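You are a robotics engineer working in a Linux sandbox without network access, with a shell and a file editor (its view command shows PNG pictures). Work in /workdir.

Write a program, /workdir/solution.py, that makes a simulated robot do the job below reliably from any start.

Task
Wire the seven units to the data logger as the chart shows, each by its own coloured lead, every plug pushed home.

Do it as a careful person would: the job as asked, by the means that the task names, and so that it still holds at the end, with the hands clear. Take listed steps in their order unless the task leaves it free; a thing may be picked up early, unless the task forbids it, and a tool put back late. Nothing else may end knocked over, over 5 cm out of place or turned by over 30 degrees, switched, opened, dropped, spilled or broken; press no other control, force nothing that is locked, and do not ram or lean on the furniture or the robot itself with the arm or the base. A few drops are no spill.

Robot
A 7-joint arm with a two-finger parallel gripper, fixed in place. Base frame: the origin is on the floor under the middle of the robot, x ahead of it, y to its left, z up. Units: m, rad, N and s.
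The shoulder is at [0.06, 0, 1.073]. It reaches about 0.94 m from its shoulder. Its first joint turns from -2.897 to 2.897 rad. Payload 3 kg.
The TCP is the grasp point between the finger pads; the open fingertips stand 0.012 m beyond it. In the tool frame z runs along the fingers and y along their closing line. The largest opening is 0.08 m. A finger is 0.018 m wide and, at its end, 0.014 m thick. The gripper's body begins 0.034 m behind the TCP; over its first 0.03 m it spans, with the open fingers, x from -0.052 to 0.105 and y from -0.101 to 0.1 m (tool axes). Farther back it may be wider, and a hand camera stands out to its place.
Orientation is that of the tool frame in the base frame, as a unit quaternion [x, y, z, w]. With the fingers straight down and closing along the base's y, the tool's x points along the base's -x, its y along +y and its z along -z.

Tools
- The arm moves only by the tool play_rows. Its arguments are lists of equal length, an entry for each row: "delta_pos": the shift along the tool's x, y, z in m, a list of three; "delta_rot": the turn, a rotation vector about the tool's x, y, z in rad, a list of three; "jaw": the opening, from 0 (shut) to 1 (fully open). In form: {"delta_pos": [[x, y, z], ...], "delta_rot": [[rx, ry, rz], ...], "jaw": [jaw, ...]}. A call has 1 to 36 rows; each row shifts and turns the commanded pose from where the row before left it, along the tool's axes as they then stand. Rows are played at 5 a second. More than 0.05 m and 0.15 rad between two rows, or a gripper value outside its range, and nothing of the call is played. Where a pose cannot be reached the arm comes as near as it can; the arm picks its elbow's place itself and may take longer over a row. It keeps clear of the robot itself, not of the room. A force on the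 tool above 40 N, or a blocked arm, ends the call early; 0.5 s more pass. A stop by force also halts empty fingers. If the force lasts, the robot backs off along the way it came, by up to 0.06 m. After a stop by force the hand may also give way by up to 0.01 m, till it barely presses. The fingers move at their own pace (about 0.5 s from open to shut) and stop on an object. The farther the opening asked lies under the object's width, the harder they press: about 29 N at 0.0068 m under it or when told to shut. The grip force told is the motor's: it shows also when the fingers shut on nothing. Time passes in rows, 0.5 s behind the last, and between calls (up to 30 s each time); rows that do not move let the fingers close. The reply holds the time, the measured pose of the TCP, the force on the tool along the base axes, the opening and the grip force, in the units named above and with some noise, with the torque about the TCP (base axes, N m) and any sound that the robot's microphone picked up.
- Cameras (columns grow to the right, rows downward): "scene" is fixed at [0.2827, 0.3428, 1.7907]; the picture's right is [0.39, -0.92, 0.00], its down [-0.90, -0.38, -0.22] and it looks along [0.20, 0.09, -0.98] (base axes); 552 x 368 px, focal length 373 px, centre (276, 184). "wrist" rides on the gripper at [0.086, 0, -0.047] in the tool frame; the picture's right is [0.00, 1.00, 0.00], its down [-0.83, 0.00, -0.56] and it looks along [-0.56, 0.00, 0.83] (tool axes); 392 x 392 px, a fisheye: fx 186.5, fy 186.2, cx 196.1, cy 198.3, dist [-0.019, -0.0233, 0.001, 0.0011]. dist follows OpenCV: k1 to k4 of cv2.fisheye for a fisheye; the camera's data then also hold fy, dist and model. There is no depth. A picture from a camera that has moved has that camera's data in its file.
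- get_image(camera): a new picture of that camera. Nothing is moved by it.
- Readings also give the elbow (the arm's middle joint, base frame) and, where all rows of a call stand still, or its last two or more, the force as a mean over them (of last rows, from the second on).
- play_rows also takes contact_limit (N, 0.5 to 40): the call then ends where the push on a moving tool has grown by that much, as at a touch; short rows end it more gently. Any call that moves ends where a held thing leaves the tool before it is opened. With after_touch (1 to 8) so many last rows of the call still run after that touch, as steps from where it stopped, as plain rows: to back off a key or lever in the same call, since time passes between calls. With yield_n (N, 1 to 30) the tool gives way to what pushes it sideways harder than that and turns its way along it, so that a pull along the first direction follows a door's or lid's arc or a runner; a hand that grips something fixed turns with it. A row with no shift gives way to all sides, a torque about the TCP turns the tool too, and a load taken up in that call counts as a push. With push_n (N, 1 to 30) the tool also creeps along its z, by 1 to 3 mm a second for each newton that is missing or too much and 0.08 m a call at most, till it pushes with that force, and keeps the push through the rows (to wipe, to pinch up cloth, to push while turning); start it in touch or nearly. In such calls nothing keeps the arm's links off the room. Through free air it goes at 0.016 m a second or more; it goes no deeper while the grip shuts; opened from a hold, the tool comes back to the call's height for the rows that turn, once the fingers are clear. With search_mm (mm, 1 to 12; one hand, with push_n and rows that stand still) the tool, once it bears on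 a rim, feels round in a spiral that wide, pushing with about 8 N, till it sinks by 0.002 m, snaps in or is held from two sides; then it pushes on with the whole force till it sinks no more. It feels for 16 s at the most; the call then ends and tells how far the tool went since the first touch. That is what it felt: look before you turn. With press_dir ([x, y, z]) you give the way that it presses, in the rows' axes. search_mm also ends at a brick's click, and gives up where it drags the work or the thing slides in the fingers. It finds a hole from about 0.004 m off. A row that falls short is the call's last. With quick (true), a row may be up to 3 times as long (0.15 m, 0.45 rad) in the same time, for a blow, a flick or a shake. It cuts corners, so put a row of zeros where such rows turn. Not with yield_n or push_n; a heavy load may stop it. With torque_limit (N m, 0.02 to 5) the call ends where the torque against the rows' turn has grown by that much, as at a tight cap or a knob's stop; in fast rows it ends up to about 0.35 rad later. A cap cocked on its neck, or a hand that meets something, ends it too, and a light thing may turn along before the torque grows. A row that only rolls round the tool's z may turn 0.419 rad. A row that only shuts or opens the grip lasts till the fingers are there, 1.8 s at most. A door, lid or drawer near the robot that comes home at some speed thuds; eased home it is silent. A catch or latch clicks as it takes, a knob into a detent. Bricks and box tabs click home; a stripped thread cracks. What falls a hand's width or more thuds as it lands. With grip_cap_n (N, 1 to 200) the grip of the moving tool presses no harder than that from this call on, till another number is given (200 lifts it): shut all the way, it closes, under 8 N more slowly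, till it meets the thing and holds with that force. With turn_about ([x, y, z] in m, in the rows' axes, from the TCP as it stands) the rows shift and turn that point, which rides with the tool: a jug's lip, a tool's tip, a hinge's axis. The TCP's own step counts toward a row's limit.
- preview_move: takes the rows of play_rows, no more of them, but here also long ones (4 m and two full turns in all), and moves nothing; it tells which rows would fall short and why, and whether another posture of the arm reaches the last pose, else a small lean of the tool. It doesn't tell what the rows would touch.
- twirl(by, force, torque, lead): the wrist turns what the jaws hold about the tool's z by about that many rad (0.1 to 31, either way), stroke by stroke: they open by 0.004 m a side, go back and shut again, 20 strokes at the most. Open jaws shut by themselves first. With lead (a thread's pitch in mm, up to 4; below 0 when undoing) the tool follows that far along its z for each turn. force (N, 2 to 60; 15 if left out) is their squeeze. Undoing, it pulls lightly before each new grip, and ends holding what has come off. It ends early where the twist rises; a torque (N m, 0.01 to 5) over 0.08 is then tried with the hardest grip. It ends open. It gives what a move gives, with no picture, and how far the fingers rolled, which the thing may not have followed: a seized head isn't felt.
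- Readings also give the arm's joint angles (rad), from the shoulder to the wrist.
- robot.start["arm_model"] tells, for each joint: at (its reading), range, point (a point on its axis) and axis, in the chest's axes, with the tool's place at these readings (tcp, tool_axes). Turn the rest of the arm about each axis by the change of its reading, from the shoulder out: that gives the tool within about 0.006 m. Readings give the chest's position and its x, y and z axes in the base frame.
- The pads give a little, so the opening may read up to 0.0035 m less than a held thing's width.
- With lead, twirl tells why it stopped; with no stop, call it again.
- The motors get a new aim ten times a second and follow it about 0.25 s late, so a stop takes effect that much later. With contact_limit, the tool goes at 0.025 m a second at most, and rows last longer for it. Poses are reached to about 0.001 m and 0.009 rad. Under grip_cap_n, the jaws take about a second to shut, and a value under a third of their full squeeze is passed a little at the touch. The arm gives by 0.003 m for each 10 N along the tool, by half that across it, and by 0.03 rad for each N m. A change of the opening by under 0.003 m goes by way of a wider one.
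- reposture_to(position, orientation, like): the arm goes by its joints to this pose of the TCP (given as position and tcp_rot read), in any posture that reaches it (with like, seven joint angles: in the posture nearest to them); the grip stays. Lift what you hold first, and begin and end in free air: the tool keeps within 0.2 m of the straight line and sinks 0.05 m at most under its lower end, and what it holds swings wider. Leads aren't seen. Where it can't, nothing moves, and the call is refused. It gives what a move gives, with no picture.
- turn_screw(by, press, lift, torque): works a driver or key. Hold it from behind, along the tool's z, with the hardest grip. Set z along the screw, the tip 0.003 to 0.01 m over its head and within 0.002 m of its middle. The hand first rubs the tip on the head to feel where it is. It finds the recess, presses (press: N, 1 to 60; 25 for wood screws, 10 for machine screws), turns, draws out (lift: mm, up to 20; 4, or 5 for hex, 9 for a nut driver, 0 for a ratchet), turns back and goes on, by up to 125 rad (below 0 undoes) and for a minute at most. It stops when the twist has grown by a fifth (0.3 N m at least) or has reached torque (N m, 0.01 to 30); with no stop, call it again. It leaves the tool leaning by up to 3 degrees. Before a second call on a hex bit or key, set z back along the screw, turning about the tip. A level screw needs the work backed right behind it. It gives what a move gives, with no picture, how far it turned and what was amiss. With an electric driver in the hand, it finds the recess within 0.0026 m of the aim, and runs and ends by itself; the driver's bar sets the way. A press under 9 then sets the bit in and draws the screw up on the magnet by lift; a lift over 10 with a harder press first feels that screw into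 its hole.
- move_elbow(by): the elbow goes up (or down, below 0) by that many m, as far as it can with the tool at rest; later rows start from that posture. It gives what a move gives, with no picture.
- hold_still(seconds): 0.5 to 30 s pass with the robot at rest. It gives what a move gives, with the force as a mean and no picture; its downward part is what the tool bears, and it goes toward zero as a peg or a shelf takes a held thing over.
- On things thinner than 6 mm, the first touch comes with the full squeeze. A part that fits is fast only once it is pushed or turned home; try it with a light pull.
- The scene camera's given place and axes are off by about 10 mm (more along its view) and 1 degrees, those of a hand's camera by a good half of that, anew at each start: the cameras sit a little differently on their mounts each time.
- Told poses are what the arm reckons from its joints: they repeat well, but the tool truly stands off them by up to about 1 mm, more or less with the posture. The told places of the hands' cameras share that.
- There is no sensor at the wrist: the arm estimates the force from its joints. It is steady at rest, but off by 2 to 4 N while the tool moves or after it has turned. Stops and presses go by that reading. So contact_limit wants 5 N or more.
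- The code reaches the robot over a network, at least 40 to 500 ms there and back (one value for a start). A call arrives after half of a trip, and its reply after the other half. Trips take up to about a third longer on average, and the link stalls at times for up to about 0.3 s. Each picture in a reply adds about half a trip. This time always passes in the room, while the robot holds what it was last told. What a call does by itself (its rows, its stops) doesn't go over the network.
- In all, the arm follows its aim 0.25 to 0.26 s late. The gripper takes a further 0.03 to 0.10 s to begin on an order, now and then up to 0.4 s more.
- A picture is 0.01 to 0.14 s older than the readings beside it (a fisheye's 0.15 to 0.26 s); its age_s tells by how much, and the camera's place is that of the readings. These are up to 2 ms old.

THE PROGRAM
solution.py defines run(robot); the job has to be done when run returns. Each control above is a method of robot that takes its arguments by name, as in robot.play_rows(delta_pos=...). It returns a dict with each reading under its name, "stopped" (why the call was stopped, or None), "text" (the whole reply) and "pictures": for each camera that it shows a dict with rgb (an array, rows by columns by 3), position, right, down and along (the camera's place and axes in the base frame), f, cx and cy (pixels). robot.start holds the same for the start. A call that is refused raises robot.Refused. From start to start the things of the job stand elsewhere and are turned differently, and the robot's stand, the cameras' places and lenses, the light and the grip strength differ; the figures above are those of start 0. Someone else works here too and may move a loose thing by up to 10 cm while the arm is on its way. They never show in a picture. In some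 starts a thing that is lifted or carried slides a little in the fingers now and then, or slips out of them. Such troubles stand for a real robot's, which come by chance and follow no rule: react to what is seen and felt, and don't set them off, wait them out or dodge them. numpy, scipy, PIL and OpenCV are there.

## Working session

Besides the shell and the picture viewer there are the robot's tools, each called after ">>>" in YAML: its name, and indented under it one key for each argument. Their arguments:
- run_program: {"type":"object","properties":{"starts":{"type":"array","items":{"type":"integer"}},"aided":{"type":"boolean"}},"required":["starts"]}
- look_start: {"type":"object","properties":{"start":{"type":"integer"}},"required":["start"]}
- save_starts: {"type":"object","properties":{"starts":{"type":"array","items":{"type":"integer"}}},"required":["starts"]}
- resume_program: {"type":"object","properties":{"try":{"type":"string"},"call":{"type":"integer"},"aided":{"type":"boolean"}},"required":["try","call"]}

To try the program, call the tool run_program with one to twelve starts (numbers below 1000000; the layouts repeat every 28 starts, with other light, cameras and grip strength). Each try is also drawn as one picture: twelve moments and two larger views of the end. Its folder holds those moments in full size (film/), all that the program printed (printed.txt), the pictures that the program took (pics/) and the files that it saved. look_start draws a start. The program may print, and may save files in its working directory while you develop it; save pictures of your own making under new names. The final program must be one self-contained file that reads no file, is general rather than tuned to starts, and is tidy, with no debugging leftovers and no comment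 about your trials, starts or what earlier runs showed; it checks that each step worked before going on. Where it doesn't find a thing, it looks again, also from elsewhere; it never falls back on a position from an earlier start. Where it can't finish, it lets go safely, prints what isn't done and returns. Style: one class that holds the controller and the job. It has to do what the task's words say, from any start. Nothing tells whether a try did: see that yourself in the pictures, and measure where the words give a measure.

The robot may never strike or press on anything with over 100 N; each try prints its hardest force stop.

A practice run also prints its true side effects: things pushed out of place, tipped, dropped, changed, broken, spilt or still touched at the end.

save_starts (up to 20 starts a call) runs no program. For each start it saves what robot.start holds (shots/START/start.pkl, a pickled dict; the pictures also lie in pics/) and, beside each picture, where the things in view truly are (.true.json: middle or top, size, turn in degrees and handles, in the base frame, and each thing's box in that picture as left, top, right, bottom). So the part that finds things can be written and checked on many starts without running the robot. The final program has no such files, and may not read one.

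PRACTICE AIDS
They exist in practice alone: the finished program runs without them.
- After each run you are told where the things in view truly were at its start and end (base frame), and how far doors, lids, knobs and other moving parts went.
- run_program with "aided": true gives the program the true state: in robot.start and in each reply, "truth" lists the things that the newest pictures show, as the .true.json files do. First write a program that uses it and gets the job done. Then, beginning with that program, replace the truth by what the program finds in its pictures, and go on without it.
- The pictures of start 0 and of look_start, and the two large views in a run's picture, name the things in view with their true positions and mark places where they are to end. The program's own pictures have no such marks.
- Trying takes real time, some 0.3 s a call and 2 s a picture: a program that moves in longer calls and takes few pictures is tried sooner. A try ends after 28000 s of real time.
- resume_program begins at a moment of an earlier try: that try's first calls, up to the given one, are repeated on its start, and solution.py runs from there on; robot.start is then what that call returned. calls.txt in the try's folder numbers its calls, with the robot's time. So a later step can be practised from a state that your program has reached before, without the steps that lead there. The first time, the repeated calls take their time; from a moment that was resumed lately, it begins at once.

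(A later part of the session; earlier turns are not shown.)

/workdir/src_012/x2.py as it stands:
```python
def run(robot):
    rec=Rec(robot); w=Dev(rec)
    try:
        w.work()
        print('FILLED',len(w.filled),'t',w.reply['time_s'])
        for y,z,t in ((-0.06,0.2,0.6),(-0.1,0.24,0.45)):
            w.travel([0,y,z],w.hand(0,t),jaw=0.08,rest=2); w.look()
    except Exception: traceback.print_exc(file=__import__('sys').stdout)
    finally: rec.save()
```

```bash
cd /workdir && cat src/h_take.py
```

```text
    # ---------------------------------------------------------------- taking a plug

    def footprint(self, plug, back, front, margin):
        """A map of the cells under a plug, from so far behind its middle to so far before it."""
        half = LEADS[plug.colour].width / 2 + margin
        corners = plug.centre + np.array([[-half, -back, 0], [half, -back, 0], [half, front, 0], [-half, front, 0]]) @ plug.axes.T
        return cv2.fillConvexPoly(np.zeros(MAP_SHAPE, np.float32), np.int32(self.cells(corners) * 16), 1, shift=4)

    def clutter(self, scene, plug, path):
        """A function that gives what stands in a rectangle over a floor, a plug and its own cable aside.

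        It gives five areas in mm²: of flat, low and high cables, of loose plugs and of fixed things.
        """
        top, loose, fixed = np.zeros((3, *MAP_SHAPE), np.float32)
        fixed[round(-MAP_CORNER[1] / 0.001) - 1:] = 1
        for other in scene.plugs:
            if other.colour != plug.colour or np.linalg.norm(other.centre - plug.centre) > 0.012:
                loose += self.footprint(other, BODY / 2 + 0.003, BODY / 2 + LEADS[other.colour].tip, 0.001)
        for socket, colour in self.filled.items():
            fixed += self.footprint(self.seated(socket, colour), BODY / 2 + 0.022, BODY / 2, 0.003)
        body = self.footprint(plug, BODY / 2 + SLEEVE, BODY / 2 + 0.006, 0.005)
        own = {"white": self.footprint(plug, -BODY / 2, BODY / 2 + 0.02, 0.002)}
        own[plug.colour] = own.get(plug.colour, 0) + body + self.stroke([plug.centre] + [place for place, _ in path], 10)
        for colour, cover in scene.cover.items():
            lead = cv2.morphologyEx(np.uint8((cover > 0.45) & (own.get(colour, 0) == 0)), cv2.MORPH_OPEN, np.ones((2, 2)))
            top = np.maximum(top, lead * np.maximum(scene.height[colour], 0.001))
            loose += cv2.morphologyEx(lead * (scene.height[colour] < 0.02), cv2.MORPH_OPEN,
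                                      cv2.getStructuringElement(cv2.MORPH_ELLIPSE, (11, 11)))
        layers = np.dstack([top, 0.016 * (loose > 0), HOUSING_Z * (fixed > 0)]).astype(np.float32)

        def areas(centre, heading, across, along, floor=0.0):
            spots = centre + self.grid(np.arange(*across, 0.001), np.arange(*along, 0.001), 0.0) @ self.level(heading).T
            cable, plugs, things = (self.pick(layers, self.cells(spots), cv2.INTER_NEAREST) - floor).T
            raised, high = np.clip((cable - 0.005) / 0.003, 0, 1), np.clip((cable - 0.016) / 0.006, 0, 1)
            return np.sum([(cable > 0) - raised, raised - high, high, plugs > 0, things > 0], (1, 2))

        return areas

    def hand_fits(self, place, heading, floor=0.0):
        """Whether the hand, with its fingers down on a floor, stays clear of the devices and their plugs."""
        sine, cosine = np.sin(heading), np.cos(heading)
        need = 0.004 + 0.1 * abs(sine) + max(0.022 * cosine, -0.11 * cosine)
        if floor < 0.008 and any(abs(socket.x - place[0] - 0.06 * np.sign(sine) * cosine) < 0.08 for socket in self.filled):
            need += 0.035 * abs(sine)
        return abs(heading) < 2.2 and -place[1] > need

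    def rate_grip(self, areas, place, heading, width, skew, play, run=0.0, floor=0.0):
        """What it costs to close the fingers on something over a floor, sliding up to it by a run."""
        gap, thin = (width + 0.022 * abs(np.tan(skew))) / 2 + play, width < 0.006
        span = -gap - FINGER, gap + FINGER
        found = areas(place - run * self.forward(heading), heading + skew, span, (-0.01, 0.013), floor)
        cost = (2.5 if thin else 6) * skew ** 2 + 0.3 * (play < 0.004) + found @ (0, 1 / 12, 1 / 15, 1 / 3, 1 / 3)
        flat = found[0]
        if run:
            swept = areas(place, heading, span, (0.013 - run, 0.011))
            cost += 0.4 + 10 * run + swept @ (1 / 200, 1 / 25, 1 / 150, 1 / 80, 1 / 3)
            flat += swept[0]
        cost += flat / 8 if thin else min(flat / 20, 1)
        cost += sum(2 * (np.linalg.norm((place - spot)[:2]) < reach) for spot, reach in self.missed)
        return Grip(cost, place, heading + skew, width, 2 * gap, flat > 8 and not thin, run, floor)

    def plan_grip(self, plug, areas):
        """The least hindered way to grip a plug for plugging it in, or None."""
        kind, heading, grips = LEADS[plug.colour], self.heading(plug.axes), []
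        for run in (0, 0.02, 0.035, 0.05):
            ends = -BODY / 2 - run, BODY / 2 + kind.tip - run
            covered = areas(plug.centre, heading, (-kind.width / 2, kind.width / 2), ends)[1:3].sum()
            for skew, back, play, shift in product((0, -0.15, 0.15, -0.3, 0.3, -0.45, 0.45), (0.0025, 0, 0.006),
                                                   (0.005, 0.003), (0, -0.0015, 0.0015)):
                place = plug.centre + self.level(heading) @ [shift, -back, 0]
                if all(self.hand_fits(place - way * self.forward(heading), heading + skew) for way in (0, run)):
                    grip = self.rate_grip(areas, place, heading, kind.width, skew, play, run)
                    extra = covered / 20 + 100 * abs(back - 0.0025) + 200 * abs(shift)
                    grips.append(grip._replace(cost=grip.cost + extra))
        return min(grips, key=lambda grip: grip.cost, default=None)

    def plan_hold(self, plug, path, areas):
        """The least hindered hold by which a plug can be drawn out: on its cable or, where it is seen, on itself."""
        kind = LEADS[plug.colour]
        holds = [(place, heading, 0.0045, 0.5 + 0.07 * i) for i, (place, heading) in enumerate(path)]
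        if plug.match:
            holds += [(plug.centre - back * plug.axes[:, 1], self.heading(plug.axes), size, extra) for back, size, extra in (
                (0.003, kind.width, 0), (0.009, kind.width, 0), (0.014, kind.width, 0.3), (0.026, 0.008, 0.5),
                (-0.013, kind.width, 1.5), (-0.025, kind.mouth[0] - 0.001, 2))]
        grips = []
        for (place, heading, size, extra), skew, reverse in product(holds, np.linspace(-0.75, 0.75, 7), (0, 1)):
            facing, floor = (heading + np.pi * (1 + reverse)) % (2 * np.pi) - np.pi, max(place[2] - 0.008, 0)
            if self.hand_fits(place, facing + skew, floor) and place[1] > TABLE_FRONT and place[0] < TABLE_END:
                grip = self.rate_grip(areas, place, facing, size, skew, 0.0035, floor=floor)
                behind = areas(place, heading, (-0.018, 0.018), (-0.035, -0.009), floor) @ (0, 0.01, 0.01, 0.017, 0.017)
                grips.append((grip._replace(cost=grip.cost + extra + reverse + behind), reverse))
        return min(grips, key=lambda hold: hold[0].cost, default=(None, 0))

    def lower(self, place):
        """Lower the open fingers gently; gives by how much something stopped them short."""
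        self.move((place + 0.018 * UP, None, 0.012))
        if self.move((place, None, SLOW), contact_limit=6):
            return 0.0
        short = self.place[2] - place[2]
        self.move((np.r_[place[:2], self.place[2] + 0.001], None, SLOW))
        return short

    def refit(self, scene, plug, *views):
        others = [other for other in scene.plugs if np.linalg.norm(other.centre - plug.centre) > 0.012]
        return self.fit_plug(views, plug, LIFTED, others)

    def look_again(self, scene, plug, grip, tilt):
        """The plug as it is seen from close over a grip."""
        self.travel(np.r_[grip.place[:2], 0.08], self.hand(grip.heading, tilt), jaw=0.06, rest=2)
        near = self.look()
        found = self.refit(scene, plug, scene.views[0], near)
        self.note("near", near, plug, found)
        if found.match < plug.match - 0.35 or np.linalg.norm((found.centre - plug.centre)[:2]) > 0.008:
            raise self.Failed(f"the {plug.colour} plug no longer lies where it did")
        return found

    def take(self, scene, plug, grip, tilt):
        """Grip a plug; gives its pose in the tool's axes."""
        kind = LEADS[plug.colour]
        self.missed.append((grip.place, 0.005))
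        found = self.look_again(scene, plug, grip, tilt)
        raised = max(found.centre[2] - kind.height / 2 - 0.0015, 0)
        place = np.r_[(grip.place + found.centre - plug.centre)[:2], GRIP_Z + max(raised, 0.0035 * grip.shallow)]
        run = grip.run * self.forward(self.heading(found.axes))
        self.move((place - run + 0.055 * UP, None, FAST), jaw=grip.opening)
        if self.lower(place - run) > (0.002 if grip.shallow else 0.0055):
            raise self.Failed(f"something lies in the way of the fingers at the {plug.colour} plug")
        if grip.run and not self.move((self.place + run, None, SLOW), contact_limit=8):
            self.move((np.r_[(place - run)[:2], self.place[2]], None, SLOW))
            raise self.Failed(f"the fingers could not slide up to the {plug.colour} plug")
        self.move(jaw=0, rest=1)
        if self.reply["width"] > kind.width + 0.001 and not grip.shallow:
            self.move(jaw=grip.opening, rest=1)
            self.move((place + 0.004 * UP, None, SLOW))
            self.move(jaw=0, rest=1)
        centre = (np.r_[found.centre[:2], kind.height / 2 + raised] - self.place) @ self.turn
        upright = self.holds(kind.width)
        on_side = self.holds(kind.height) or self.holds(np.hypot(kind.width, kind.height) - 0.0005)
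        if grip.run and (upright or on_side):
            self.move((self.place + 0.003 * UP - run, None, 0.008))
        if not upright:
            why = f"the fingers closed to {self.reply['width']:.4f} m on the {plug.colour} plug"
            if on_side and not kind.round:
                self.missed.pop()
                self.turn_over(plug)
            raise self.Failed(why)
        self.missed.pop()
        return Plug(plug.colour, centre * [1, 0, 1], self.turn.T @ self.level(grip.heading), 1)

    def turn_over(self, plug):
        """Tip a plug that stands on its narrow side or on an edge on to its broad side."""
        here = self.place
        spot = np.r_[here[0], min(here[1], -0.14), CARRY_Z]
        for _ in range(2):
            self.side = -self.side
            axes = Rotation.from_rotvec(0.85 * self.side * AHEAD).as_matrix() @ self.hand()
            if self.reaches(spot, axes):
                break
        self.move((here + 0.025 * UP, None, 0.012), (spot, self.hand(), 0.02), (spot, axes, 0.02))
        self.move(jaw=0.04, rest=3)
        self.move((spot + 0.04 * UP, axes, 0.02), (spot + 0.04 * UP, self.hand(), 0.02))
        self.moved(plug, spot)

    def moved(self, plug, *places):
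        """Note that a plug has left its place, and where it is to be sought now."""
        self.lying = [plug._replace(centre=place) for place in places] + [
            other for other in self.lying if np.linalg.norm(other.centre - plug.centre) > 0.012]

    def holds(self, size):
        return abs(self.reply["width"] - (size - 0.0008)) < 0.001

    def let_go(self):
        """Open a little and rise clear."""
        self.move(jaw=max(self.reply["width"] + 0.005, 0.013, self.jaw * 0.08), rest=2)
        away = -self.turn[:, 2] / -self.turn[2, 2]
        self.move((self.place + 0.012 * away - 0.003 * AHEAD, None, 0.013),
                  (self.place + max(0.09 - self.place[2], 0.012) * away - 0.003 * AHEAD, None, 0.025))

    def clearing(self, plug, areas, length):
        """A place near a plug with room for the fingers, where it can be laid by a hold this far behind it."""
        def cost(spot):
            hold = spot - length * AHEAD
            taut = max([np.hypot(hold[0] - socket.x, hold[1]) + length - 0.4
                        for socket, colour in self.filled.items() if colour == plug.colour] + [0])
            away = np.linalg.norm((spot - plug.centre)[:2])
            return (areas(spot, 0, (-0.033, 0.033), (-0.025, 0.03)) @ [1 / 150, 1 / 50, 1 / 60, 1 / 30, 1 / 30]
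                    + areas(hold, 0, (-0.022, 0.022), (-0.012, 0.012)) @ [0, 1 / 100, 1 / 100, 1 / 30, 1 / 30]
                    + 100 * taut + 12 * away + 100 * max(TABLE_FRONT - hold[1], 0) + 60 * max(0.04 - away, 0)
                    + sum(30 * max(0.06 - np.linalg.norm(spot - before), 0) for before in self.laid))

        spots = self.grid(np.clip(plug.centre[0] + np.arange(-0.11, 0.115, 0.01), -0.5, 0.32),
                          np.arange(-0.2, -0.075, 0.01), 0.0)
        return min(spots.reshape(-1, 3), key=cost)

    def cable_offset(self, colour, grip):
        """How far a cable runs beside a grip, as seen from close by."""
        self.travel(np.r_[grip.place[:2], 0.08 + 0.7 * grip.floor], self.hand(grip.heading, 0.05), jaw=0.06, rest=2)
        view, across = self.look(), np.arange(-0.007, 0.0072, 0.0005)
        spots = grip.place + self.grid(across, np.arange(-0.003, 0.0035, 0.001), 0.0) @ self.level(grip.heading).T
        shown = self.pick(self.lead_masks(view)[colour], self.project(view, spots)).mean(0)
        if shown.max() < 0.25:
            raise self.Failed(f"the {colour} cable no longer lies where it did")
        return self.level(grip.heading)[:, 0] * (shown @ across) / shown.sum()

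    def draw_out(self, scene, plug, grip, reverse, areas):
        """Lift a plug out of the clutter and lay it down, pointing at the faces, where the fingers have room."""
        length = np.linalg.norm((grip.place - plug.centre)[:2])
        if length < 0.03:
            length = (plug.centre - grip.place) @ plug.axes[:, 1]
        goal = self.clearing(plug, areas, length)
        self.note("draw", scene, plug, grip, reverse, goal)
        self.missed.append((grip.place, 0.012))
        if length < 0.027 and plug.match:
            shift = self.look_again(scene, plug, grip, 0.05).centre - plug.centre
        else:
            shift = self.cable_offset(plug.colour, grip)
        place = np.r_[(grip.place + shift)[:2], grip.floor + PINCH_Z + 0.004 * grip.shallow]
        self.move((place + 0.055 * UP, None, FAST), jaw=grip.opening)
        if self.lower(place) > 0.004:
            raise self.Failed(f"something lies in the way of the fingers at the {plug.colour} lead")
        self.move(jaw=0, rest=1)
        if not max(0.0015, grip.width - 0.007) < self.reply["width"] < grip.width + 0.003:
            raise self.Failed(f"the fingers closed to {self.reply['width']:.4f} m on the {plug.colour} lead")
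        self.missed.pop()
        pointing = (grip.heading + np.pi * (1 + reverse)) % (2 * np.pi) - np.pi
        heading = np.clip(grip.heading - pointing, -2.1, 2.1)
        trail = self.forward(pointing + heading - grip.heading)
        back = self.place + 0.018 * UP - (0.03 + max(plug.centre[1] + 0.01, 0)) * (length > 0) * self.forward(pointing)
        back[1] = min(back[1], self.place[1])
        down = np.r_[(goal - length * trail)[:2], PINCH_Z + 0.007]
        while not self.hand_fits(down, heading):
            down[1] -= 0.01
        high = 0.06 + max(0.7 * abs(length), 2 * grip.floor)
        self.laid.append(goal)
        self.moved(plug, down + length * trail)
        if not self.move((self.place + 0.004 * UP, None, SLOW), (back, None, 0.012), (np.r_[back[:2], high], None, 0.02),
                         (np.r_[(down + (0.01 + length / 2) * trail)[:2], high], self.hand(heading, 0.05), 0.02),
                         (down + 0.012 * UP + 0.008 * trail, None, 0.012)):
            raise self.Failed(f"the {plug.colour} lead caught on its way")
        self.move((down, None, SLOW), contact_limit=6)
        self.let_go()
```

```bash
cd /workdir && cat src/i_insert.py src/j_job.py src/zdev.py src/x2.py
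```

```text
    # ---------------------------------------------------------------- plugging in

    @staticmethod
    def seated(socket, colour):
        return Plug(colour, np.array([socket.x, -BODY / 2, SOCKET_Z]), np.eye(3), 1)

    def seated_ends(self, colour):
        return [self.seated(socket, colour) for socket in self.chart[colour] if socket in self.filled]

    def stance(self, socket):
        """The hand's tilt, and the roll of a round plug, with which the arm reaches a socket."""
        stances = [(TILT, 0), (0.34, 0)] + [(0.34, roll) for roll in (-0.12, -0.22, -0.32) if socket.kind.round]
        for tilt, roll in stances:
            axes = Rotation.from_rotvec(roll * AHEAD).as_matrix() @ self.hand(0, tilt)
            if self.reaches([socket.x, -0.002, SOCKET_Z + 0.01], axes):
                break
        return tilt, roll

    @staticmethod
    def carrying(held, centre, roll):
        """The tool's pose that puts the held plug at a place, pointing at the faces."""
        axes = Rotation.from_rotvec(roll * AHEAD).as_matrix() @ held.axes.T
        return centre - axes @ held.centre, axes

    def carry(self, held, socket, roll):
        """Bring the held plug close before a socket."""
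        here = self.place
        home, axes = self.carrying(held, self.seated(socket, held.colour).centre, roll)
        goal = home - (socket.kind.tip + 0.007) * AHEAD
        self.move((np.r_[here[:2], 0.04], None, 0.015), (np.r_[here[0], min(here[1], -0.07), CARRY_Z], None, 0.025),
                  (np.r_[goal[0], -0.07, CARRY_Z], axes, 0.03), (np.r_[goal[:2], CARRY_Z], None, 0.02),
                  (goal, None, 0.012), rest=2)
        if self.reply["stopped"] or not self.holds(socket.kind.width):
            raise self.Failed(f"the {held.colour} plug slipped or caught on its way")

    def push(self, depth, limit):
        """Push straight ahead, up to a depth or a force."""
        self.move((np.r_[self.place[0], depth, self.place[2]], None, 0.001), contact_limit=limit)

    def regrip(self, socket, depth, tilt, roll):
        """Grip a plug that stands in a socket, its middle at this depth, anew and square."""
        turn = Rotation.from_rotvec(roll * AHEAD).as_matrix()
        place = np.array([socket.x, depth, SOCKET_Z]) + turn @ [0, -0.003, 0.009]
        self.move(jaw=socket.kind.width + 0.006, rest=2)
        self.move((place, turn @ self.hand(0, tilt), SLOW), contact_limit=8)
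        self.move(jaw=0, rest=1)
        if not self.holds(socket.kind.width):
            raise self.Failed(f"the fingers found no plug in {socket.name}")

    def insert(self, held, socket, tilt, roll):
        """Put the held plug into the socket before it and push it home."""
        self.note("in hand", self.look(), held, socket)
        home, axes = self.carrying(held, self.seated(socket, held.colour).centre, roll)
        tip, heard = socket.kind.tip, len(self.sounds)

        def snapped():
            return "snap" in self.sounds[heard:]

        self.move((home - (tip + 0.003) * AHEAD, axes, 0.004))
        self.push(home[1] + 0.003, 10)
        self.note("entry", home, snapped())
        if not snapped() and self.measured_place()[1] < home[1] - tip + 0.0035:
            self.move((home - (tip + 0.001) * AHEAD, axes, 0.004))
            self.move(rest=2, push_n=15, search_mm=4, press_dir=(AHEAD @ self.turn).tolist())
            self.aim = self.measured()
            self.note("search", home, snapped())
            astray = np.linalg.norm((self.place - home)[::2]) > 0.006
            if not snapped() and (astray or self.place[1] < home[1] - tip + 0.003):
                self.move((np.r_[self.place[0], home[1] - tip - 0.012, self.place[2]], None, SLOW))
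                raise self.Failed(f"the {held.colour} plug did not find the mouth of {socket.name}")
        if not snapped():
            self.move((self.place - 0.001 * AHEAD, None, 0.002))
            self.push(home[1] + 0.008, 24)
            self.note("press", home, snapped())
        if not snapped():
            self.move((self.place - 0.001 * AHEAD, None, 0.002))
            self.regrip(socket, min(self.place[1] - home[1], 0) - BODY / 2, tilt, roll)
            self.push(self.place[1] + 0.015, 28)
            self.note("regrip", home, snapped())
        if not snapped():
            self.move((self.place - 0.025 * AHEAD, None, 0.003))
            raise self.Failed(f"the {held.colour} plug did not go home in {socket.name}")
        self.move((self.place - 0.0005 * AHEAD, None, 0.002))
        self.let_go()
        self.filled[socket] = held.colour

    def press_home(self, socket, depth):
        """Push home a plug that stands out of its socket, its middle at this depth."""
        tilt, roll = self.stance(socket)
        turn = Rotation.from_rotvec(roll * AHEAD).as_matrix()
        above = np.array([socket.x, depth, SOCKET_Z]) + turn @ [0, -0.008, 0.032]
        self.travel(above, turn @ self.hand(0, tilt), jaw=socket.kind.width + 0.006)
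        self.regrip(socket, depth, tilt, roll)
        self.push(self.place[1] - depth - BODY / 2 + 0.006, 24)
        self.note("regrip", np.array([socket.x, -0.017, 0.049]), "snap" in self.sounds)
        self.move((self.place - 0.0005 * AHEAD, None, 0.002))
        self.let_go()

    def put_down(self):
        """Lay down whatever the fingers hold, back from the faces, and rise clear."""
        if self.jaw == 0 and self.reply["width"] > 0.002 and self.place[2] > 0.028:
            here = self.place
            things = [plug.centre for plug in self.lying] + [[socket.x, -0.1, 0] for socket in self.filled]
            spots = self.grid(np.clip(here[0] + np.arange(-0.06, 0.065, 0.01), -0.5, 0.32), min(here[1], -0.11), 0.0)
            spot = max(spots, key=lambda spot: min([np.linalg.norm(spot - thing) for thing in things] + [0.06])
                       - 0.2 * abs(spot[0] - here[0]))
            self.move((np.r_[here[:2], CARRY_Z], None, 0.015), (spot + CARRY_Z * UP, self.hand(), 0.02),
                      (spot + 0.035 * UP, None, 0.012))
            self.move((spot + (GRIP_Z + 0.004) * UP, None, SLOW), contact_limit=6)
        self.let_go()

    # ---------------------------------------------------------------- the job

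    def open_ends(self, colour):
        return sorted((socket for socket in self.chart[colour] if socket not in self.filled), key=lambda end: end.x)

    def course(self, colour):
        """Points along the V in which a lead will come to lie."""
        left, right = sorted(socket.x for socket in self.chart[colour])
        depth = 0.045 + np.sqrt(0.22 ** 2 - min(right - left, 0.4) ** 2 / 4)
        corners = np.array([[left, 0], [left, -0.048], [(left + right) / 2, -depth], [right, -0.048], [right, 0]])
        return np.vstack([np.linspace(a, b, 30) for a, b in zip(corners, corners[1:])])

    def plan_order(self):
        """The order of the leads in which each is least hindered by those before it and those after it."""
        harm, scene = dict.fromkeys(permutations(LEADS, 2), 0.0), self.survey_table()
        for plug in scene.plugs:
            beside = self.footprint(plug, 0.014, 0.02, 0.018)
            cable = self.stroke([plug.centre] + [place for place, _ in self.trace(scene, plug)], 1)
            for other, cover in scene.cover.items():
                if other != plug.colour:
                    harm[plug.colour, other] += min((cover * beside).sum() / 300, 0.6) + 0.25 * (cover * cable).sum() / 4.5
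                    gap = np.linalg.norm(self.course(other) - plug.centre[:2], axis=1).min()
                    harm[other, plug.colour] += np.interp(gap, (0.015, 0.035, 0.07), (1, 0.3, 0))
        order = min(permutations(LEADS), key=lambda order: sum(harm[pair] for pair in combinations(order, 2)))
        self.note("order", order, {pair: harm[pair] for pair in combinations(order, 2) if harm[pair] > 0.2})
        return order

    def choices(self, scene, plug, path, socket):
        """The ways to go on with a free plug, each with its cost: to plug it in, or to draw it out first."""
        areas = self.clutter(scene, plug, path)
        grip = self.plan_grip(plug, areas) if plug.match else None
        hold, reverse = self.plan_hold(plug, path, areas)
        self.note("plan", scene, plug, grip, hold, socket)
        merit = 10 * abs(socket.x - plug.centre[0]) - 10 * max(0.8 - plug.match, 0)
        if grip:
            yield grip.cost + len(self.missed) - merit, partial(self.plug_in, scene, plug, grip, socket)
        if hold:
            yield hold.cost + 2.5 + 1.5 * len(self.laid) - merit, partial(self.draw_out, scene, plug, hold, reverse, areas)

    def plug_in(self, scene, plug, grip, socket):
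        tilt, roll = self.stance(socket)
        held = self.take(scene, plug, grip, tilt)
        self.moved(plug)
        self.carry(held, socket, roll)
        self.insert(held, socket, tilt, roll)
        self.laid, self.missed = [], []

    def advance(self, colour):
        """One attempt to put a free plug of the lead into one of its open sockets, or to free a plug for that."""
        view, ends, choices = self.seek(colour), self.open_ends(colour), []
        if view:
            scene = self.survey(view)
            plugs = [self.refit(scene, plug, *scene.views) for plug in scene.plugs if plug.colour == colour]
            self.note("refit", scene, *plugs)
            plugs = sorted((plug for plug in plugs if plug.match > 0.45 and plug.centre[2] < 0.017),
                           key=lambda plug: plug.centre[0])
            if len(plugs) == 1:
                ends = [max(ends, key=lambda end: abs(end.x - plugs[0].centre[0]))]
            for plug, socket in zip(plugs, ends):
                choices += self.choices(scene, plug, self.own_cable(scene, plug), socket)
        if not choices:
            scene = self.survey_table()
            for plug, path in self.loose_ends(scene, colour):
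                choices += self.choices(scene, plug, path, min(ends, key=lambda end: abs(end.x - plug.centre[0])))
        if not choices:
            raise self.Failed(f"no hold was found on the {colour} lead")
        min(choices, key=lambda choice: choice[0])[1]()

    def sight_plugs(self):
        """Each socket that is to hold a plug, with that plug as it is seen."""
        seen = {}
        for x in SEAT_STATIONS:
            near = [socket for socket in self.filled if min(SEAT_STATIONS, key=lambda at: abs(at - socket.x)) == x]
            view = self.hover([x, -0.06, 0.18], 0.1) if near else None
            for socket in near:
                home = self.seated(socket, self.filled[socket])
                face = self.grid(socket.x + np.linspace(-0.04, 0.04, 5), 0.0, [0, SOCKET_Z, HOUSING_Z])
                view.ignored = self.shape(view, [face]) * (1 - self.outline(view, [home]))
                seen[socket] = self.fit_plug([view], home, [0.0005, 0.004, 0.001, 0.02, 0, 0])
                self.note("seat", view, socket, seen[socket])
        return seen

    def inspect(self):
        """Look at the plugs in their sockets: push home those that stand out, strike off those that are gone."""
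        self.sounds = []
        for socket, plug in self.sight_plugs().items():
            try:
                if plug.match < 0.3:
                    raise self.Failed(f"the {plug.colour} plug has come out of {socket.name}")
                if plug.centre[1] < -BODY / 2 - 0.0024:
                    self.press_home(socket, plug.centre[1])
            except self.Failed as why:
                print(why)
                self.put_down()
                del self.filled[socket]
                self.lying.append(plug._replace(centre=plug.centre - 0.06 * AHEAD))

    def wire(self, order):
        """Plug in lead after lead; one that keeps failing waits until the others have had their turn."""
        tries, last, inspected = Counter(), None, False
        while True:
            waiting = [colour for colour in order if self.open_ends(colour) and tries[colour] < TRIES]
            if inspected and not waiting:
                return
            inspected = not waiting or "pop" in self.sounds
            if inspected:
                self.inspect()
                continue
            colour = min(waiting, key=lambda colour: tries[colour] // 8)
            if colour != last:
                self.laid, self.missed, last = [], [], colour
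            tries[colour] += 1
            try:
                self.advance(colour)
            except self.Failed as why:
                print(why)
                self.put_down()

    def work(self):
        try:
            self.find_devices()
            self.note("found")
            self.read_chart()
            self.wire(self.plan_order())
        except (self.Failed, self.robot.Refused) as why:
            print(why)
            self.put_down()
        self.move((np.r_[self.place[:2], max(self.place[2], 0.2)], None, FAST), jaw=0.08, rest=1)
        if not self.chart:
            print("Not done: no unit is wired.")
        for colour in self.chart:
            for socket in self.open_ends(colour):
                print(f"Not done: the {colour} lead is not plugged into {socket.name}.")


import pickle, time, traceback, copy
np.set_printoptions(suppress=True, linewidth=200)
mm=lambda p: (np.asarray(p)*1000).round(1).tolist()
class Rec:
    def __init__(s, robot):
        s.r = robot; s.start = robot.start; s.Refused = robot.Refused; s.log = [('start', {}, robot.start)]; s.notes=[]
    def __getattr__(s, name):
        def call(**kw):
            r = getattr(s.r, name)(**kw); s.log.append((name, kw, r))
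            if r.get('stopped') and name == 'play_rows' and 'contact_limit' not in kw: print(f'   [{len(s.log)-1}] t={r["time_s"]} stop:', r['stopped'][:80], r['wrist_force'])
            if name=='play_rows' and ('heard: pop' in r['text'] or 'thud' in r['text']): print(f'   [{len(s.log)-1}] HEARD',[l for l in r['text'].splitlines() if l.startswith('heard')])
            return r
        return call
    def save(s): pickle.dump(s.log, open('log.pkl', 'wb')); pickle.dump(s.notes, open('notes.pkl', 'wb'))
class Dev(Wiring):
    def look(s,camera='wrist'):
        v=super().look(camera); v.n=len(s.robot.log)-1; v.pose=(s.place,s.turn); return v
    def true(s,colour):
        out=[]
        for t in s.reply.get('truth',[]):
            if t['name']==colour+' plug':
                y=np.radians(t['yaw']+90);h=np.array([np.cos(y),np.sin(y),0])@s.axes
                out.append((mm((np.array(t['centre'])-s.origin)@s.axes),round(np.degrees(np.arctan2(-h[0],h[1]))),t.get('tilt')))
        return out
    def note(s,what,*a):
        n=len(s.robot.log)-1; F=(np.array(s.reply['wrist_force'])@s.axes).round(1).tolist(); t=f'[{n}] t={s.reply["time_s"]:.0f}'
        plain=lambda x: (x.n if hasattr(x,'n') else [v.n for v in x.views]) if isinstance(x,SimpleNamespace) else tuple(plain(y) for y in x) if isinstance(x,tuple) else x
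        s.robot.notes.append((what,n,[plain(x) for x in a],(s.place,s.turn),[(k.name,c) for k,c in s.filled.items()]))
        G=lambda g,p: None if g is None else f"c{g.cost:.1f} h{np.degrees(g.heading):.0f} d{np.linalg.norm((g.place-p.centre)[:2])*1000:.0f}"+' sh'*bool(g.shallow)+f' RUN{g.run*1000:.0f}'*bool(g.run)+f' fl{g.floor*1000:.0f}'*bool(g.floor>0.001)
        if what=='found':
            pickle.dump((s.origin,s.axes,s.mount),open('cal.pkl','wb')); print('frame',s.origin.round(4),'mount',mm(s.mount))
        if what=='order': print('order',a[0],{k:round(float(v),1) for k,v in a[1].items()})
        if what=='plan':
            v,p,g,h,k=a; print(t,f'{p.colour}->{k.name} at',mm(p.centre[:2]),round(np.degrees(s.heading(p.axes))),'m%.2f'%p.match,'grip',G(g,p),'hold',G(h,p))
        if what=='refit':
            for q in a[1:]:
                if q.match<0.6 or q.centre[2]>0.011: print('   REFIT',q.colour,mm(q.centre),'m%.2f'%q.match)
        if what=='draw':
            v,p,g,r,goal=a; print('   DRAW',t,p.colour,mm(p.centre[:2]),G(g,p),'rev'*r,'to',mm(goal[:2]))
        if what=='near':
            v,p,q=a; print('     near',mm((q.centre-p.centre)@p.axes),'pitch %.0f'%np.degrees(np.arcsin(q.axes[2,1])),'m%.2f'%q.match)
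        if what=='in hand':
            v,h,k=a; c=s.place+s.turn@h.centre
            print('     hand',k.name,'w',s.reply['width'],[(np.round(np.array(x[0])-c*1000,1).tolist(),x[2]) for x in s.true(h.colour) if np.linalg.norm(np.array(x[0])-c*1000)<20])
        if what in('entry','search','press','regrip'):
            print('    ',what,mm(s.measured_place()-a[0]),'snap' if a[1] else '',F)
        if what=='seat':
            v,k,q=a; print('     seat',k.name,mm(q.centre-[k.x,-BODY/2,SOCKET_Z]),'m%.2f'%q.match)
def run(robot):
    import contextlib, sys
    rec=Rec(robot); w=Dev(rec)
    with open('dev.txt','w',buffering=1) as f, contextlib.redirect_stdout(f):
        try: w.work()
        except Exception: traceback.print_exc(file=sys.stdout)
        finally: rec.save()
    L=open('dev.txt').read().splitlines()
    print('FILLED',len(w.filled),'draws',sum('DRAW' in l for l in L),'pops',sum('HEARD' in l for l in L),'notes',sum(l[:1] not in ' [' for l in L)-2,'Traceback'*any('Traceback' in l for l in L))
```

```bash
cd /workdir && cat src/d_locate.py src/e_chart.py; ls; ls runs 2>/dev/null | tail -30; cat brief.sh mk.sh; cat t24.py sq.py off.py
```

```text
    # ---------------------------------------------------------------- finding the devices

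    def row_guesses(self, view):
        """Likely bench frames (origin, angle), by the colours of the devices' tops."""
        cell, span = 0.005, 1.15
        line = np.arange(-span, span, cell)
        level = (self.grid(line, line, USUAL_TABLE_Z + HOUSING_Z) - self.origin) @ self.axes
        flat = self.pick(view.rgb, self.project(view, level)) + 1
        seen = flat.sum(2) > 12
        if not seen.any():
            return []
        red, green, blue = np.moveaxis(np.log(flat / np.median(flat[seen], 0) + 0.1), 2, 0)
        looks = np.dstack([green, np.minimum(red, green) - blue, blue - red, green - (red + blue) / 2])
        looks = np.clip(looks * seen[..., None], [-1, -0.2, -0.3, -0.2], [0.5, 0.8, 0.4, 0.2])
        looks = looks.astype(np.float32)

        def patch(image, x, width, near, far):
            mean = cv2.blur(image, (round(width / cell), round((far - near) / cell)))
            return np.roll(mean, (-round((near + far) / 2 / cell), -round(x / cell)), (0, 1))

        found = []
        for degrees in range(-180, 180, 2):
            spin = cv2.getRotationMatrix2D((span / cell, span / cell), degrees, 1)
            light, *tints = cv2.split(cv2.warpAffine(looks, spin, looks.shape[:2]))
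            score = sum(np.tanh((patch(light, x, 0.08, 0.003, 0.022) - patch(light, x, 0.08, 0.03, 0.075)) / 0.8)
                        for x in (-0.09, 0, 0.09))
            for tint, unit, strength in zip(tints, (2, 1, 5), (0.3, 0.15, 0.05)):
                own = patch(tint, UNITS[unit].x, 0.06, -0.02, 0.07)
                score += np.tanh((own - np.maximum(np.roll(own, 15, 1), np.roll(own, -15, 1))) / strength)
            score[(line < 0.45) | (line > 0.95)] = 0
            score[:, np.abs(line) > 0.45] = 0
            row, column = np.unravel_index(score.argmax(), score.shape)
            axes = Rotation.from_euler("z", degrees, degrees=True).as_matrix()
            found.append((score[row, column], axes @ [line[column], line[row], USUAL_TABLE_Z], axes))
        guesses = []
        for score, origin, axes in sorted(found, key=lambda guess: -guess[0]):
            if score > 2.8 and all(np.linalg.norm(origin - other) > 0.08 for other, _ in guesses):
                guesses.append((origin, axes))
        return guesses[:2]

    def mouth_scores(self, view, kind, xs, zs):
        """How much each point of the front faces looks like the mouth of such a socket."""
        cell = xs[1] - xs[0]
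        face = self.pick(view.rgb.mean(2), self.project(view, self.grid(xs, 0.0, zs)), cv2.INTER_CUBIC)
        half = [int((size / 2 + 0.0025) / cell) for size in kind.mouth]
        x, z = np.meshgrid(*(np.arange(-n, n + 1) * cell for n in half))
        if kind.round:
            outside = np.hypot(x, z) - kind.mouth[0] / 2
        else:
            outside = np.maximum(np.abs(x) - kind.mouth[0] / 2, np.abs(z) - kind.mouth[1] / 2)
        face = cv2.copyMakeBorder(face, half[1], half[1], half[0], half[0], cv2.BORDER_REPLICATE)
        scores = cv2.matchTemplate(face, np.tanh(outside / 0.0008).astype(np.float32), cv2.TM_CCOEFF_NORMED)
        return scores * (cv2.blur(face, (3, 3)) > 3)[half[1]:-half[1], half[0]:-half[0]]

    def find_mouth(self, view, socket, near, reach):
        """The middle of a socket's mouth on the front face, sought round (x, z), or None."""
        cell = 0.0004
        line = np.arange(-round((reach + 0.01) / cell), round((reach + 0.01) / cell) + 1) * cell
        scores = self.mouth_scores(view, socket.kind, near[0] + line, near[1] + line)
        within = np.hypot(*np.meshgrid(line, line)) < reach
        row, column = np.unravel_index(np.where(within, scores, -2).argmax(), scores.shape)
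        if scores[row, column] < max(0.8, scores[row - 1:row + 2, column - 1:column + 2].max()):
            return None
        fine = [cell * (c - a) / (2 * (2 * b - a - c) + 1e-9)
                for a, b, c in (scores[row, column - 1:column + 2], scores[row - 1:row + 2, column])]
        return np.array([near[0] + line[column] + fine[0], 0, near[1] + line[row] + fine[1]])

    def sight_sockets(self, view, reach):
        """(view, socket, pixel) of the near sockets, matched as one pattern up to reach from its place."""
        eye = self.eye(view)[0]
        near = [s for s in UNITS + PORTS if abs(s.x - eye[0]) < 0.16]
        cell = 0.0005
        xs = eye[0] + np.arange(-0.25, 0.25, cell)
        zs = SOCKET_Z + np.arange(-reach - 0.01, reach + 0.01, cell)
        maps = {kind: cv2.dilate(self.mouth_scores(view, kind, xs, zs), np.ones((5, 5)))
                for kind in {s.kind for s in near}}
        count, best = int(2 * reach / cell), (0, None)
        for stretch, slope in product(np.linspace(-5, 5, 21) * reach, np.linspace(-0.045, 0.045, 7)):
            spots = [np.array([s.x + stretch * (s.x - eye[0]), SOCKET_Z + slope * (s.x - eye[0])]) for s in near]
            starts = [np.round((spot - reach - [xs[0], zs[0]]) / cell).astype(int) for spot in spots]
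            total = sum(np.maximum(maps[s.kind][j:j + count, i:i + count] - 0.5, 0)
                        for s, (i, j) in zip(near, starts))
            if total.max() > best[0]:
                shift = np.array(np.unravel_index(total.argmax(), total.shape))[::-1] * cell - reach
                best = total.max(), [spot + shift for spot in spots]
        mouths = [(s, self.find_mouth(view, s, spot, 0.003)) for s, spot in zip(near, best[1] or [])]
        return [(view, s, self.project(view, mouth)) for s, mouth in mouths if mouth is not None]

    def adjust(self, sights, guess):
        """Fit the bench frame and the camera's mount to the sighted sockets; gives the usual miss in pixels."""
        spread = np.array([0.03, 0.03, 0.01, 0.05] + [0.006] * 3 + [0.01] * 3)

        def misses(units):
            change = units * spread
            self.origin = guess[0] + change[:3]
            self.axes = guess[1] @ Rotation.from_rotvec(change[3] * UP).as_matrix()
            self.mount = change[4:]
            off = [self.project(view, [s.x, 0, SOCKET_Z]) - pixel for view, s, pixel in sights]
            return np.r_[np.clip(np.ravel(off), -50, 50) / 0.4, units]

        fit = least_squares(misses, np.zeros(10), loss="soft_l1", f_scale=2)
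        return 0.4 * np.median(np.abs(misses(fit.x)[:-10]))

    def calibrate(self, guess):
        """From a rough bench frame to a fine one, and to the camera's true mount."""
        (self.origin, self.axes), self.mount = guess, np.zeros(6)
        self.travel([0, -0.14, 0.26], self.hand(0, 0.15), clear=0.26, jaw=0.08, rest=1)
        closer = [g for g in self.row_guesses(self.look()) if np.linalg.norm(g[0] - guess[0]) < 0.15]
        self.origin, self.axes = guess = closer[0] if closer else guess
        sights = []
        for x, y, z, heading, tilt in ((0, -0.10, 0.12, 0, 0.25), (0, -0.06, 0.10, 0.6, 0.3),
                                       (0, -0.06, 0.13, 0, 0.65), (0, -0.06, 0.10, -0.6, 0.3),
                                       (0, -0.07, 0.13, 0, -0.1), (0.21, -0.09, 0.10, 0, 0.25),
                                       (-0.3, -0.08, 0.10, 0, 0.25)):
            self.travel([x, y, z], self.hand(heading, tilt), clear=0.09, rest=2)
            sights += self.sight_sockets(self.look(), 0.012 if sights else 0.03)
            if len(sights) < 5 or self.adjust(sights, guess) > 0.8:
                raise self.Failed("the sockets are not where the devices seemed to stand")
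        if len(sights) < 25:
            raise self.Failed("too few sockets were seen")

    def outlooks(self):
        """Pictures in which to seek the devices: the scene's, then the hand's from all round."""
        yield self.view(self.robot.start["pictures"]["scene"])
        for bearing in (0.5, -0.2, 1.2, -0.9):
            self.origin, self.axes = np.array([0.0, 0.0, USUAL_TABLE_Z]), np.eye(3)
            heading = bearing - np.pi / 2
            self.travel(0.45 * self.forward(heading) + 0.38 * UP, self.hand(heading, 0), clear=0.3, rest=1)
            yield self.look()
            yield self.look("scene")

    def find_devices(self):
        for view in self.outlooks():
            for guess in self.row_guesses(view):
                try:
                    return self.calibrate(guess)
                except self.Failed as why:
                    print(why)
        raise self.Failed("the logger and the units were not found")


    # ---------------------------------------------------------------- reading the chart

    @staticmethod
    def likeness(ink, word):
        """How well a word or a digit is found in a strip of the chart."""
        sheet = cv2.putText(np.zeros((120, 600), np.uint8), word, (20, 90), cv2.FONT_HERSHEY_SIMPLEX, 2.5, 255, 7)
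        left, top, width, height = cv2.boundingRect(sheet)
        size, stretches = (DIGIT_SIZE, [1.0]) if word.isdigit() else (LETTER_SIZE, np.arange(0.85, 1.35, 0.04))
        prints = [cv2.resize(sheet[top:top + height, left:left + width], (round(stretch * size * width / height), size),
                             interpolation=cv2.INTER_AREA).astype(np.float32) for stretch in stretches]
        return max(cv2.matchTemplate(ink, cv2.GaussianBlur(np.pad(own, 3), (0, 0), 1.6), cv2.TM_CCOEFF_NORMED).max()
                   for own in prints)

    @staticmethod
    def colour_bars(sheet):
        """The ends of each coloured bar on a picture of the chart, from the top down."""
        hue, depth, _ = cv2.split(cv2.cvtColor(sheet / np.median(sheet[40:160, 230:430], (0, 1)), cv2.COLOR_RGB2HSV))
        nearest = np.argmin([np.abs((hue - own + 180) % 360 - 180) for own in HUES.values()], 0)
        bars = []
        for i, colour in enumerate(HUES):
            mask = cv2.morphologyEx(np.uint8((nearest == i) & (depth > 0.3)), cv2.MORPH_OPEN, np.ones((5, 41)))
            _, labels, stats, _ = cv2.connectedComponentsWithStats(mask)
            sizes = stats[:, cv2.CC_STAT_AREA] * (stats[:, cv2.CC_STAT_HEIGHT] < 30)
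            if sizes.any():
                rows, columns = np.nonzero(labels == sizes.argmax())
                ends = columns.mean() + np.array([-1, 1]) * np.sqrt(3) * columns.std()
                bars.append((rows.mean(), colour, np.column_stack([ends, np.polyval(np.polyfit(columns, rows, 1), ends)])))
        return [bar[1:] for bar in sorted(bars, key=lambda bar: bar[0])]

    def chart_in(self, view):
        """The unit and the port of each lead as a picture of the chart gives them, or None."""
        board = self.grid(np.arange(-0.33, 0.27, 0.001), 0.0, np.arange(0.27, -0.04, -0.001))
        board[..., 1] = CHART_FOOT + CHART_LEAN * board[..., 2]
        sheet = self.pick(view.rgb, self.project(view, board), cv2.INTER_CUBIC).clip(1, 255)
        bars, best = self.colour_bars(sheet), (-np.inf, None)
        for gap in range(len(LEADS) if len(bars) == len(HUES) else 0):
            colours = [colour for colour, _ in bars]
            colours.insert(gap, "white")
            ends = np.array([[x, PITCH * (row + 1)] for row in range(len(LEADS)) if row != gap for x in BAR], float)
            seen = np.vstack([bar for _, bar in bars])
            warp = cv2.findHomography(seen, ends)[0]
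            if warp is None or np.abs(cv2.perspectiveTransform(seen[None], warp) - ends)[..., 1].max() > 4:
                continue
            page = cv2.warpPerspective(sheet.max(2), warp, (640, 8 * PITCH), flags=cv2.INTER_CUBIC)
            ink = 1 - page / (cv2.morphologyEx(page, cv2.MORPH_CLOSE, np.ones((25, 25))) + 1)
            lines = [ink[PITCH * row + PITCH // 2:PITCH * (row + 1) + PITCH // 2] for row in range(len(LEADS))]
            columns, scores = [], []
            for sockets, column in ((UNITS, NAME_COLUMN), (PORTS, PORT_COLUMN)):
                table = np.array([[self.likeness(line[:, column], socket.name.replace("port ", ""))
                                   - 9 * (socket.kind != LEADS[colour]) for socket in sockets]
                                  for line, colour in zip(lines, colours)])
                rows, picks = linear_sum_assignment(-table)
                columns.append([sockets[i] for i in picks])
                scores += list(table[rows, picks])
            best = max(best, (min(scores), dict(zip(colours, zip(*columns)))), key=lambda reading: reading[0])
        return best[1] if best[0] > 0.45 else None

    def read_chart(self):
        """Read the chart from several places, until two readings agree."""
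        readings = []
        for eye, tilt in CHART_VIEWS:
            chart = self.chart_in(self.hover(eye, tilt))
            if chart and chart in readings:
                self.chart = chart
                return
            readings.append(chart)
        raise self.Failed("the chart could not be read")
__pycache__
brief.sh
cal0.pkl
geo.py
lib0.py
lib1.py
mk.sh
mont.py
off.py
pics
runs
seq.py
shots
solution.py
sq.py
src
src_011
src_012
src_old
start0
t1.py
t10.py
t11.py
t12.py
t13.py
t14.py
t15.py
t16.py
t17.py
t18.py
t19.py
t2.py
t20.py
t21.py
t22.py
t23.py
t24.py
t25.py
t3.py
t4.py
t5.py
t6.py
t7.py
t8.py
t9.py
tr.py
v
006_start0
007_start0
008_start1
008_start10
008_start14
008_start17
009_start0
009_start17
010_start17
011_start0
011_start17
011_start3
011_start8
012_start1
012_start17
012_start2
012_start3
012_start4
012_start5
012_start6
012_start7
013_start7
014_start1
015_start4
016_start11
016_start29
016_start33
016_start34
016_start35
016_start9
#!/bin/bash
# brief.sh RUN : only the unusual lines
f=runs/$1/dev.txt; [ -f $f ] || f=runs/$1/printed.txt
grep -v "^     seat \|^     near\|^     entry\|^     hand\|press .*snap\|grip c0\.[0-9]\|it sank and bears" $f | cut -c1-170 | awk '{k=$0; if (k!=p) print; p=k}'
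#!/bin/bash
cd /workdir; cat src/[a-w]_*.py src/zdev.py src/$1.py > solution.py; python3 -m py_compile solution.py
from off import *
SO={k.name:k for k in S.UNITS+S.PORTS}
def scene_of(w,trios):
    q=[v for t in trios for v in t[1:]]
    w.hover=lambda *a:q.pop(0)
    for t in trios: t[0].plugs=[p for k in S.LEADS if w.open_ends(k) for p in w.lying_plugs(t[0],k)[:len(w.open_ends(k))]]
    return w.survey(*[t[0] for t in trios])
def pics(sc):
    col=sum((sc.cover[c]>0.5)[...,None]*np.array(COL[c],np.float32) for c in S.LEADS)
    top=np.max([(sc.cover[c]>0.5)*sc.height[c] for c in S.LEADS],0)
    hm=cv2.applyColorMap(np.uint8(np.clip(top/0.045,0,1)*255),cv2.COLORMAP_TURBO)*(col.sum(2)>0)[...,None]
    return col.clip(0,255).astype(np.uint8),hm.astype(np.uint8)
if __name__=='__main__':
    ims=[]
    for s,src,n in (('013_start7','012_start7',512),('014_start1','012_start1',400),('015_start4','012_start4',290)):
        w,log=load(f'runs/{s}'); N=notes('runs/'+src); fl=[x for x in N if x[1]>=n]; w.filled={SO[k]:x for k,x in (fl[0] if fl else N[-1])[4]}
        g=[w.view(r['pictures']['wrist']) for n,k,r in log if n=='get_image'][:9]
        t=time.time(); sc=scene_of(w,[g[0:3],g[3:6],g[6:9]]); print(time.time()-t)
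        col,hm=pics(sc); col=col//2
        for c in S.LEADS:
            if w.open_ends(c):
                t=time.time()
                for p,path in w.loose_ends(sc,c):
                    print(c,mm(p.centre),round(hdg(p.axes)),len(path),[round(q[2]*1000) for q,_ in path],time.time()-t)
                    cv2.circle(col,tuple(w.cells(p.centre).astype(int).tolist()),7,(255,255,255),1)
                    for q,_ in path: cv2.circle(col,tuple(w.cells(q).astype(int).tolist()),1,(255,255,255),-1)
        ims.append(np.hstack([col[90:460,200:1120],hm[90:460,200:1120]])[::-1])
    cv2.imwrite('v/a.png',np.vstack(ims))
# sq.py RUN a b : top views of each survey with the chosen plan
from off import *
d='runs/'+sys.argv[1]; a,b=int(sys.argv[2]),int(sys.argv[3]); xc=float(sys.argv[4]) if len(sys.argv)>4 else None
w,log=load(d); N=notes(d); ims=[]; seen=set()
for what,n,args,pose,fl in N:
    if what!='plan' or not a<=n<=b or n in seen: continue
    seen.add(n); plans=[x for x in N if x[0]=='plan' and x[1]==n]; draws=[x for x in N if x[0]=='draw' and x[1]==n]
    vs=[w.view(log[k][2]['pictures']['wrist']) for k in args[0][::3]]; p=P(args[1])
    v=min(vs,key=lambda v:abs(w.eye(v)[0][0]-p.centre[0])); x0=p.centre[0] if xc is None else xc; s=0.0009
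    G=w.grid(x0+np.arange(-0.2,0.2,s),np.arange(0.03,-0.3,-s),0.005)
    im=w.pick(v.rgb,w.project(v,G),cv2.INTER_CUBIC)[...,::-1]; im=(im*110/np.median(im)).clip(0,255).astype(np.uint8).copy()
    px=lambda q:((q-G[0,0])[...,:2]*[1,-1]/s).astype(np.int32)
    for x in plans:
        p=P(x[2][1]); cv2.arrowedLine(im,tuple(px(p.centre).tolist()),tuple(px(p.centre+0.02*p.axes[:,1]).tolist()),(255,255,0),1)
    shown=[(S.Grip(*x[2][2]),(255,0,255)) for x in draws] or [(S.Grip(*x[2][2]),(0,255,0)) for x in plans if x[2][2]]
    for q,c in shown:
        for sg in (-1,1):
            R=np.array([[sg*q.opening/2,-.009,0],[sg*(q.opening/2+.014),-.009,0],[sg*(q.opening/2+.014),.009,0],[sg*q.opening/2,.009,0]])@w.level(q.heading).T+q.place
            cv2.polylines(im,[px(R),px(R-q.run*w.forward(q.heading))],True,c,1)
    for x in draws: cv2.circle(im,tuple(px(x[2][4]).tolist()),7,(255,0,255),2)
    cv2.putText(im,f'{n} {p.colour}',(5,im.shape[0]-8),0,0.6,(0,255,255),2); ims.append(im)
C=4; ims=ims[:12]
while len(ims)%C: ims.append(ims[0]*0)
cv2.imwrite('v/a.png',np.vstack([np.hstack(ims[i:i+C]) for i in range(0,len(ims),C)]))
from geo import *
import solution as S, types, sys, time
def load(d):
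    log=pickle.load(open(d+'/log.pkl','rb'))
    w=S.Wiring(types.SimpleNamespace(start=log[0][2]))
    w.origin,w.axes,w.mount=pickle.load(open(d+'/cal.pkl','rb'))
    w.chart={c:(u,S.PORTS[p-1]) for c,u,p in zip(S.LEADS,S.UNITS,(2,1,4,3,6,5,7))}; w.note=lambda *a:None
    return w,log
def hdg(axes): return np.degrees(np.arctan2(-axes[0,1],axes[1,1]))
def draw(w,v,plugs,sc=3,img=None):
    im=cv2.resize(np.clip(v.rgb[...,::-1] if img is None else img,0,255).astype(np.uint8),None,fx=sc,fy=sc,interpolation=cv2.INTER_CUBIC)
    for p in plugs:
        for part in w.plug_parts(p.colour)[1:3]:
            c=(w.project(v,p.centre+part@p.axes.T)+0.5)*sc-0.5
            cv2.polylines(im,[(cv2.convexHull(c.astype(np.float32))*16).astype(np.int32)],True,(255,255,0),1,cv2.LINE_AA,4)
    return im
COL={'red':(0,0,255),'green':(0,200,0),'yellow':(0,255,255),'blue':(255,80,0),'white':(255,255,255),'purple':(200,0,160),'orange':(0,128,255)}
def maskimg(w,v): return sum(m[...,None]*np.array(COL[c],np.float32) for c,m in w.lead_masks(v).items())
mm=lambda p:(np.asarray(p)*1000).round(1).tolist()
def notes(d): return pickle.load(open(d+'/notes.pkl','rb'))
def P(t): return S.Plug(*t)
def truth(w,r,colour,near):
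    best=None
    for t in r.get('truth',[]):
        if t['name']==colour+' plug':
            c=(np.array(t['centre'])-w.origin)@w.axes
            if np.linalg.norm(c-near)<0.02: best=(c,t)
    return best
```

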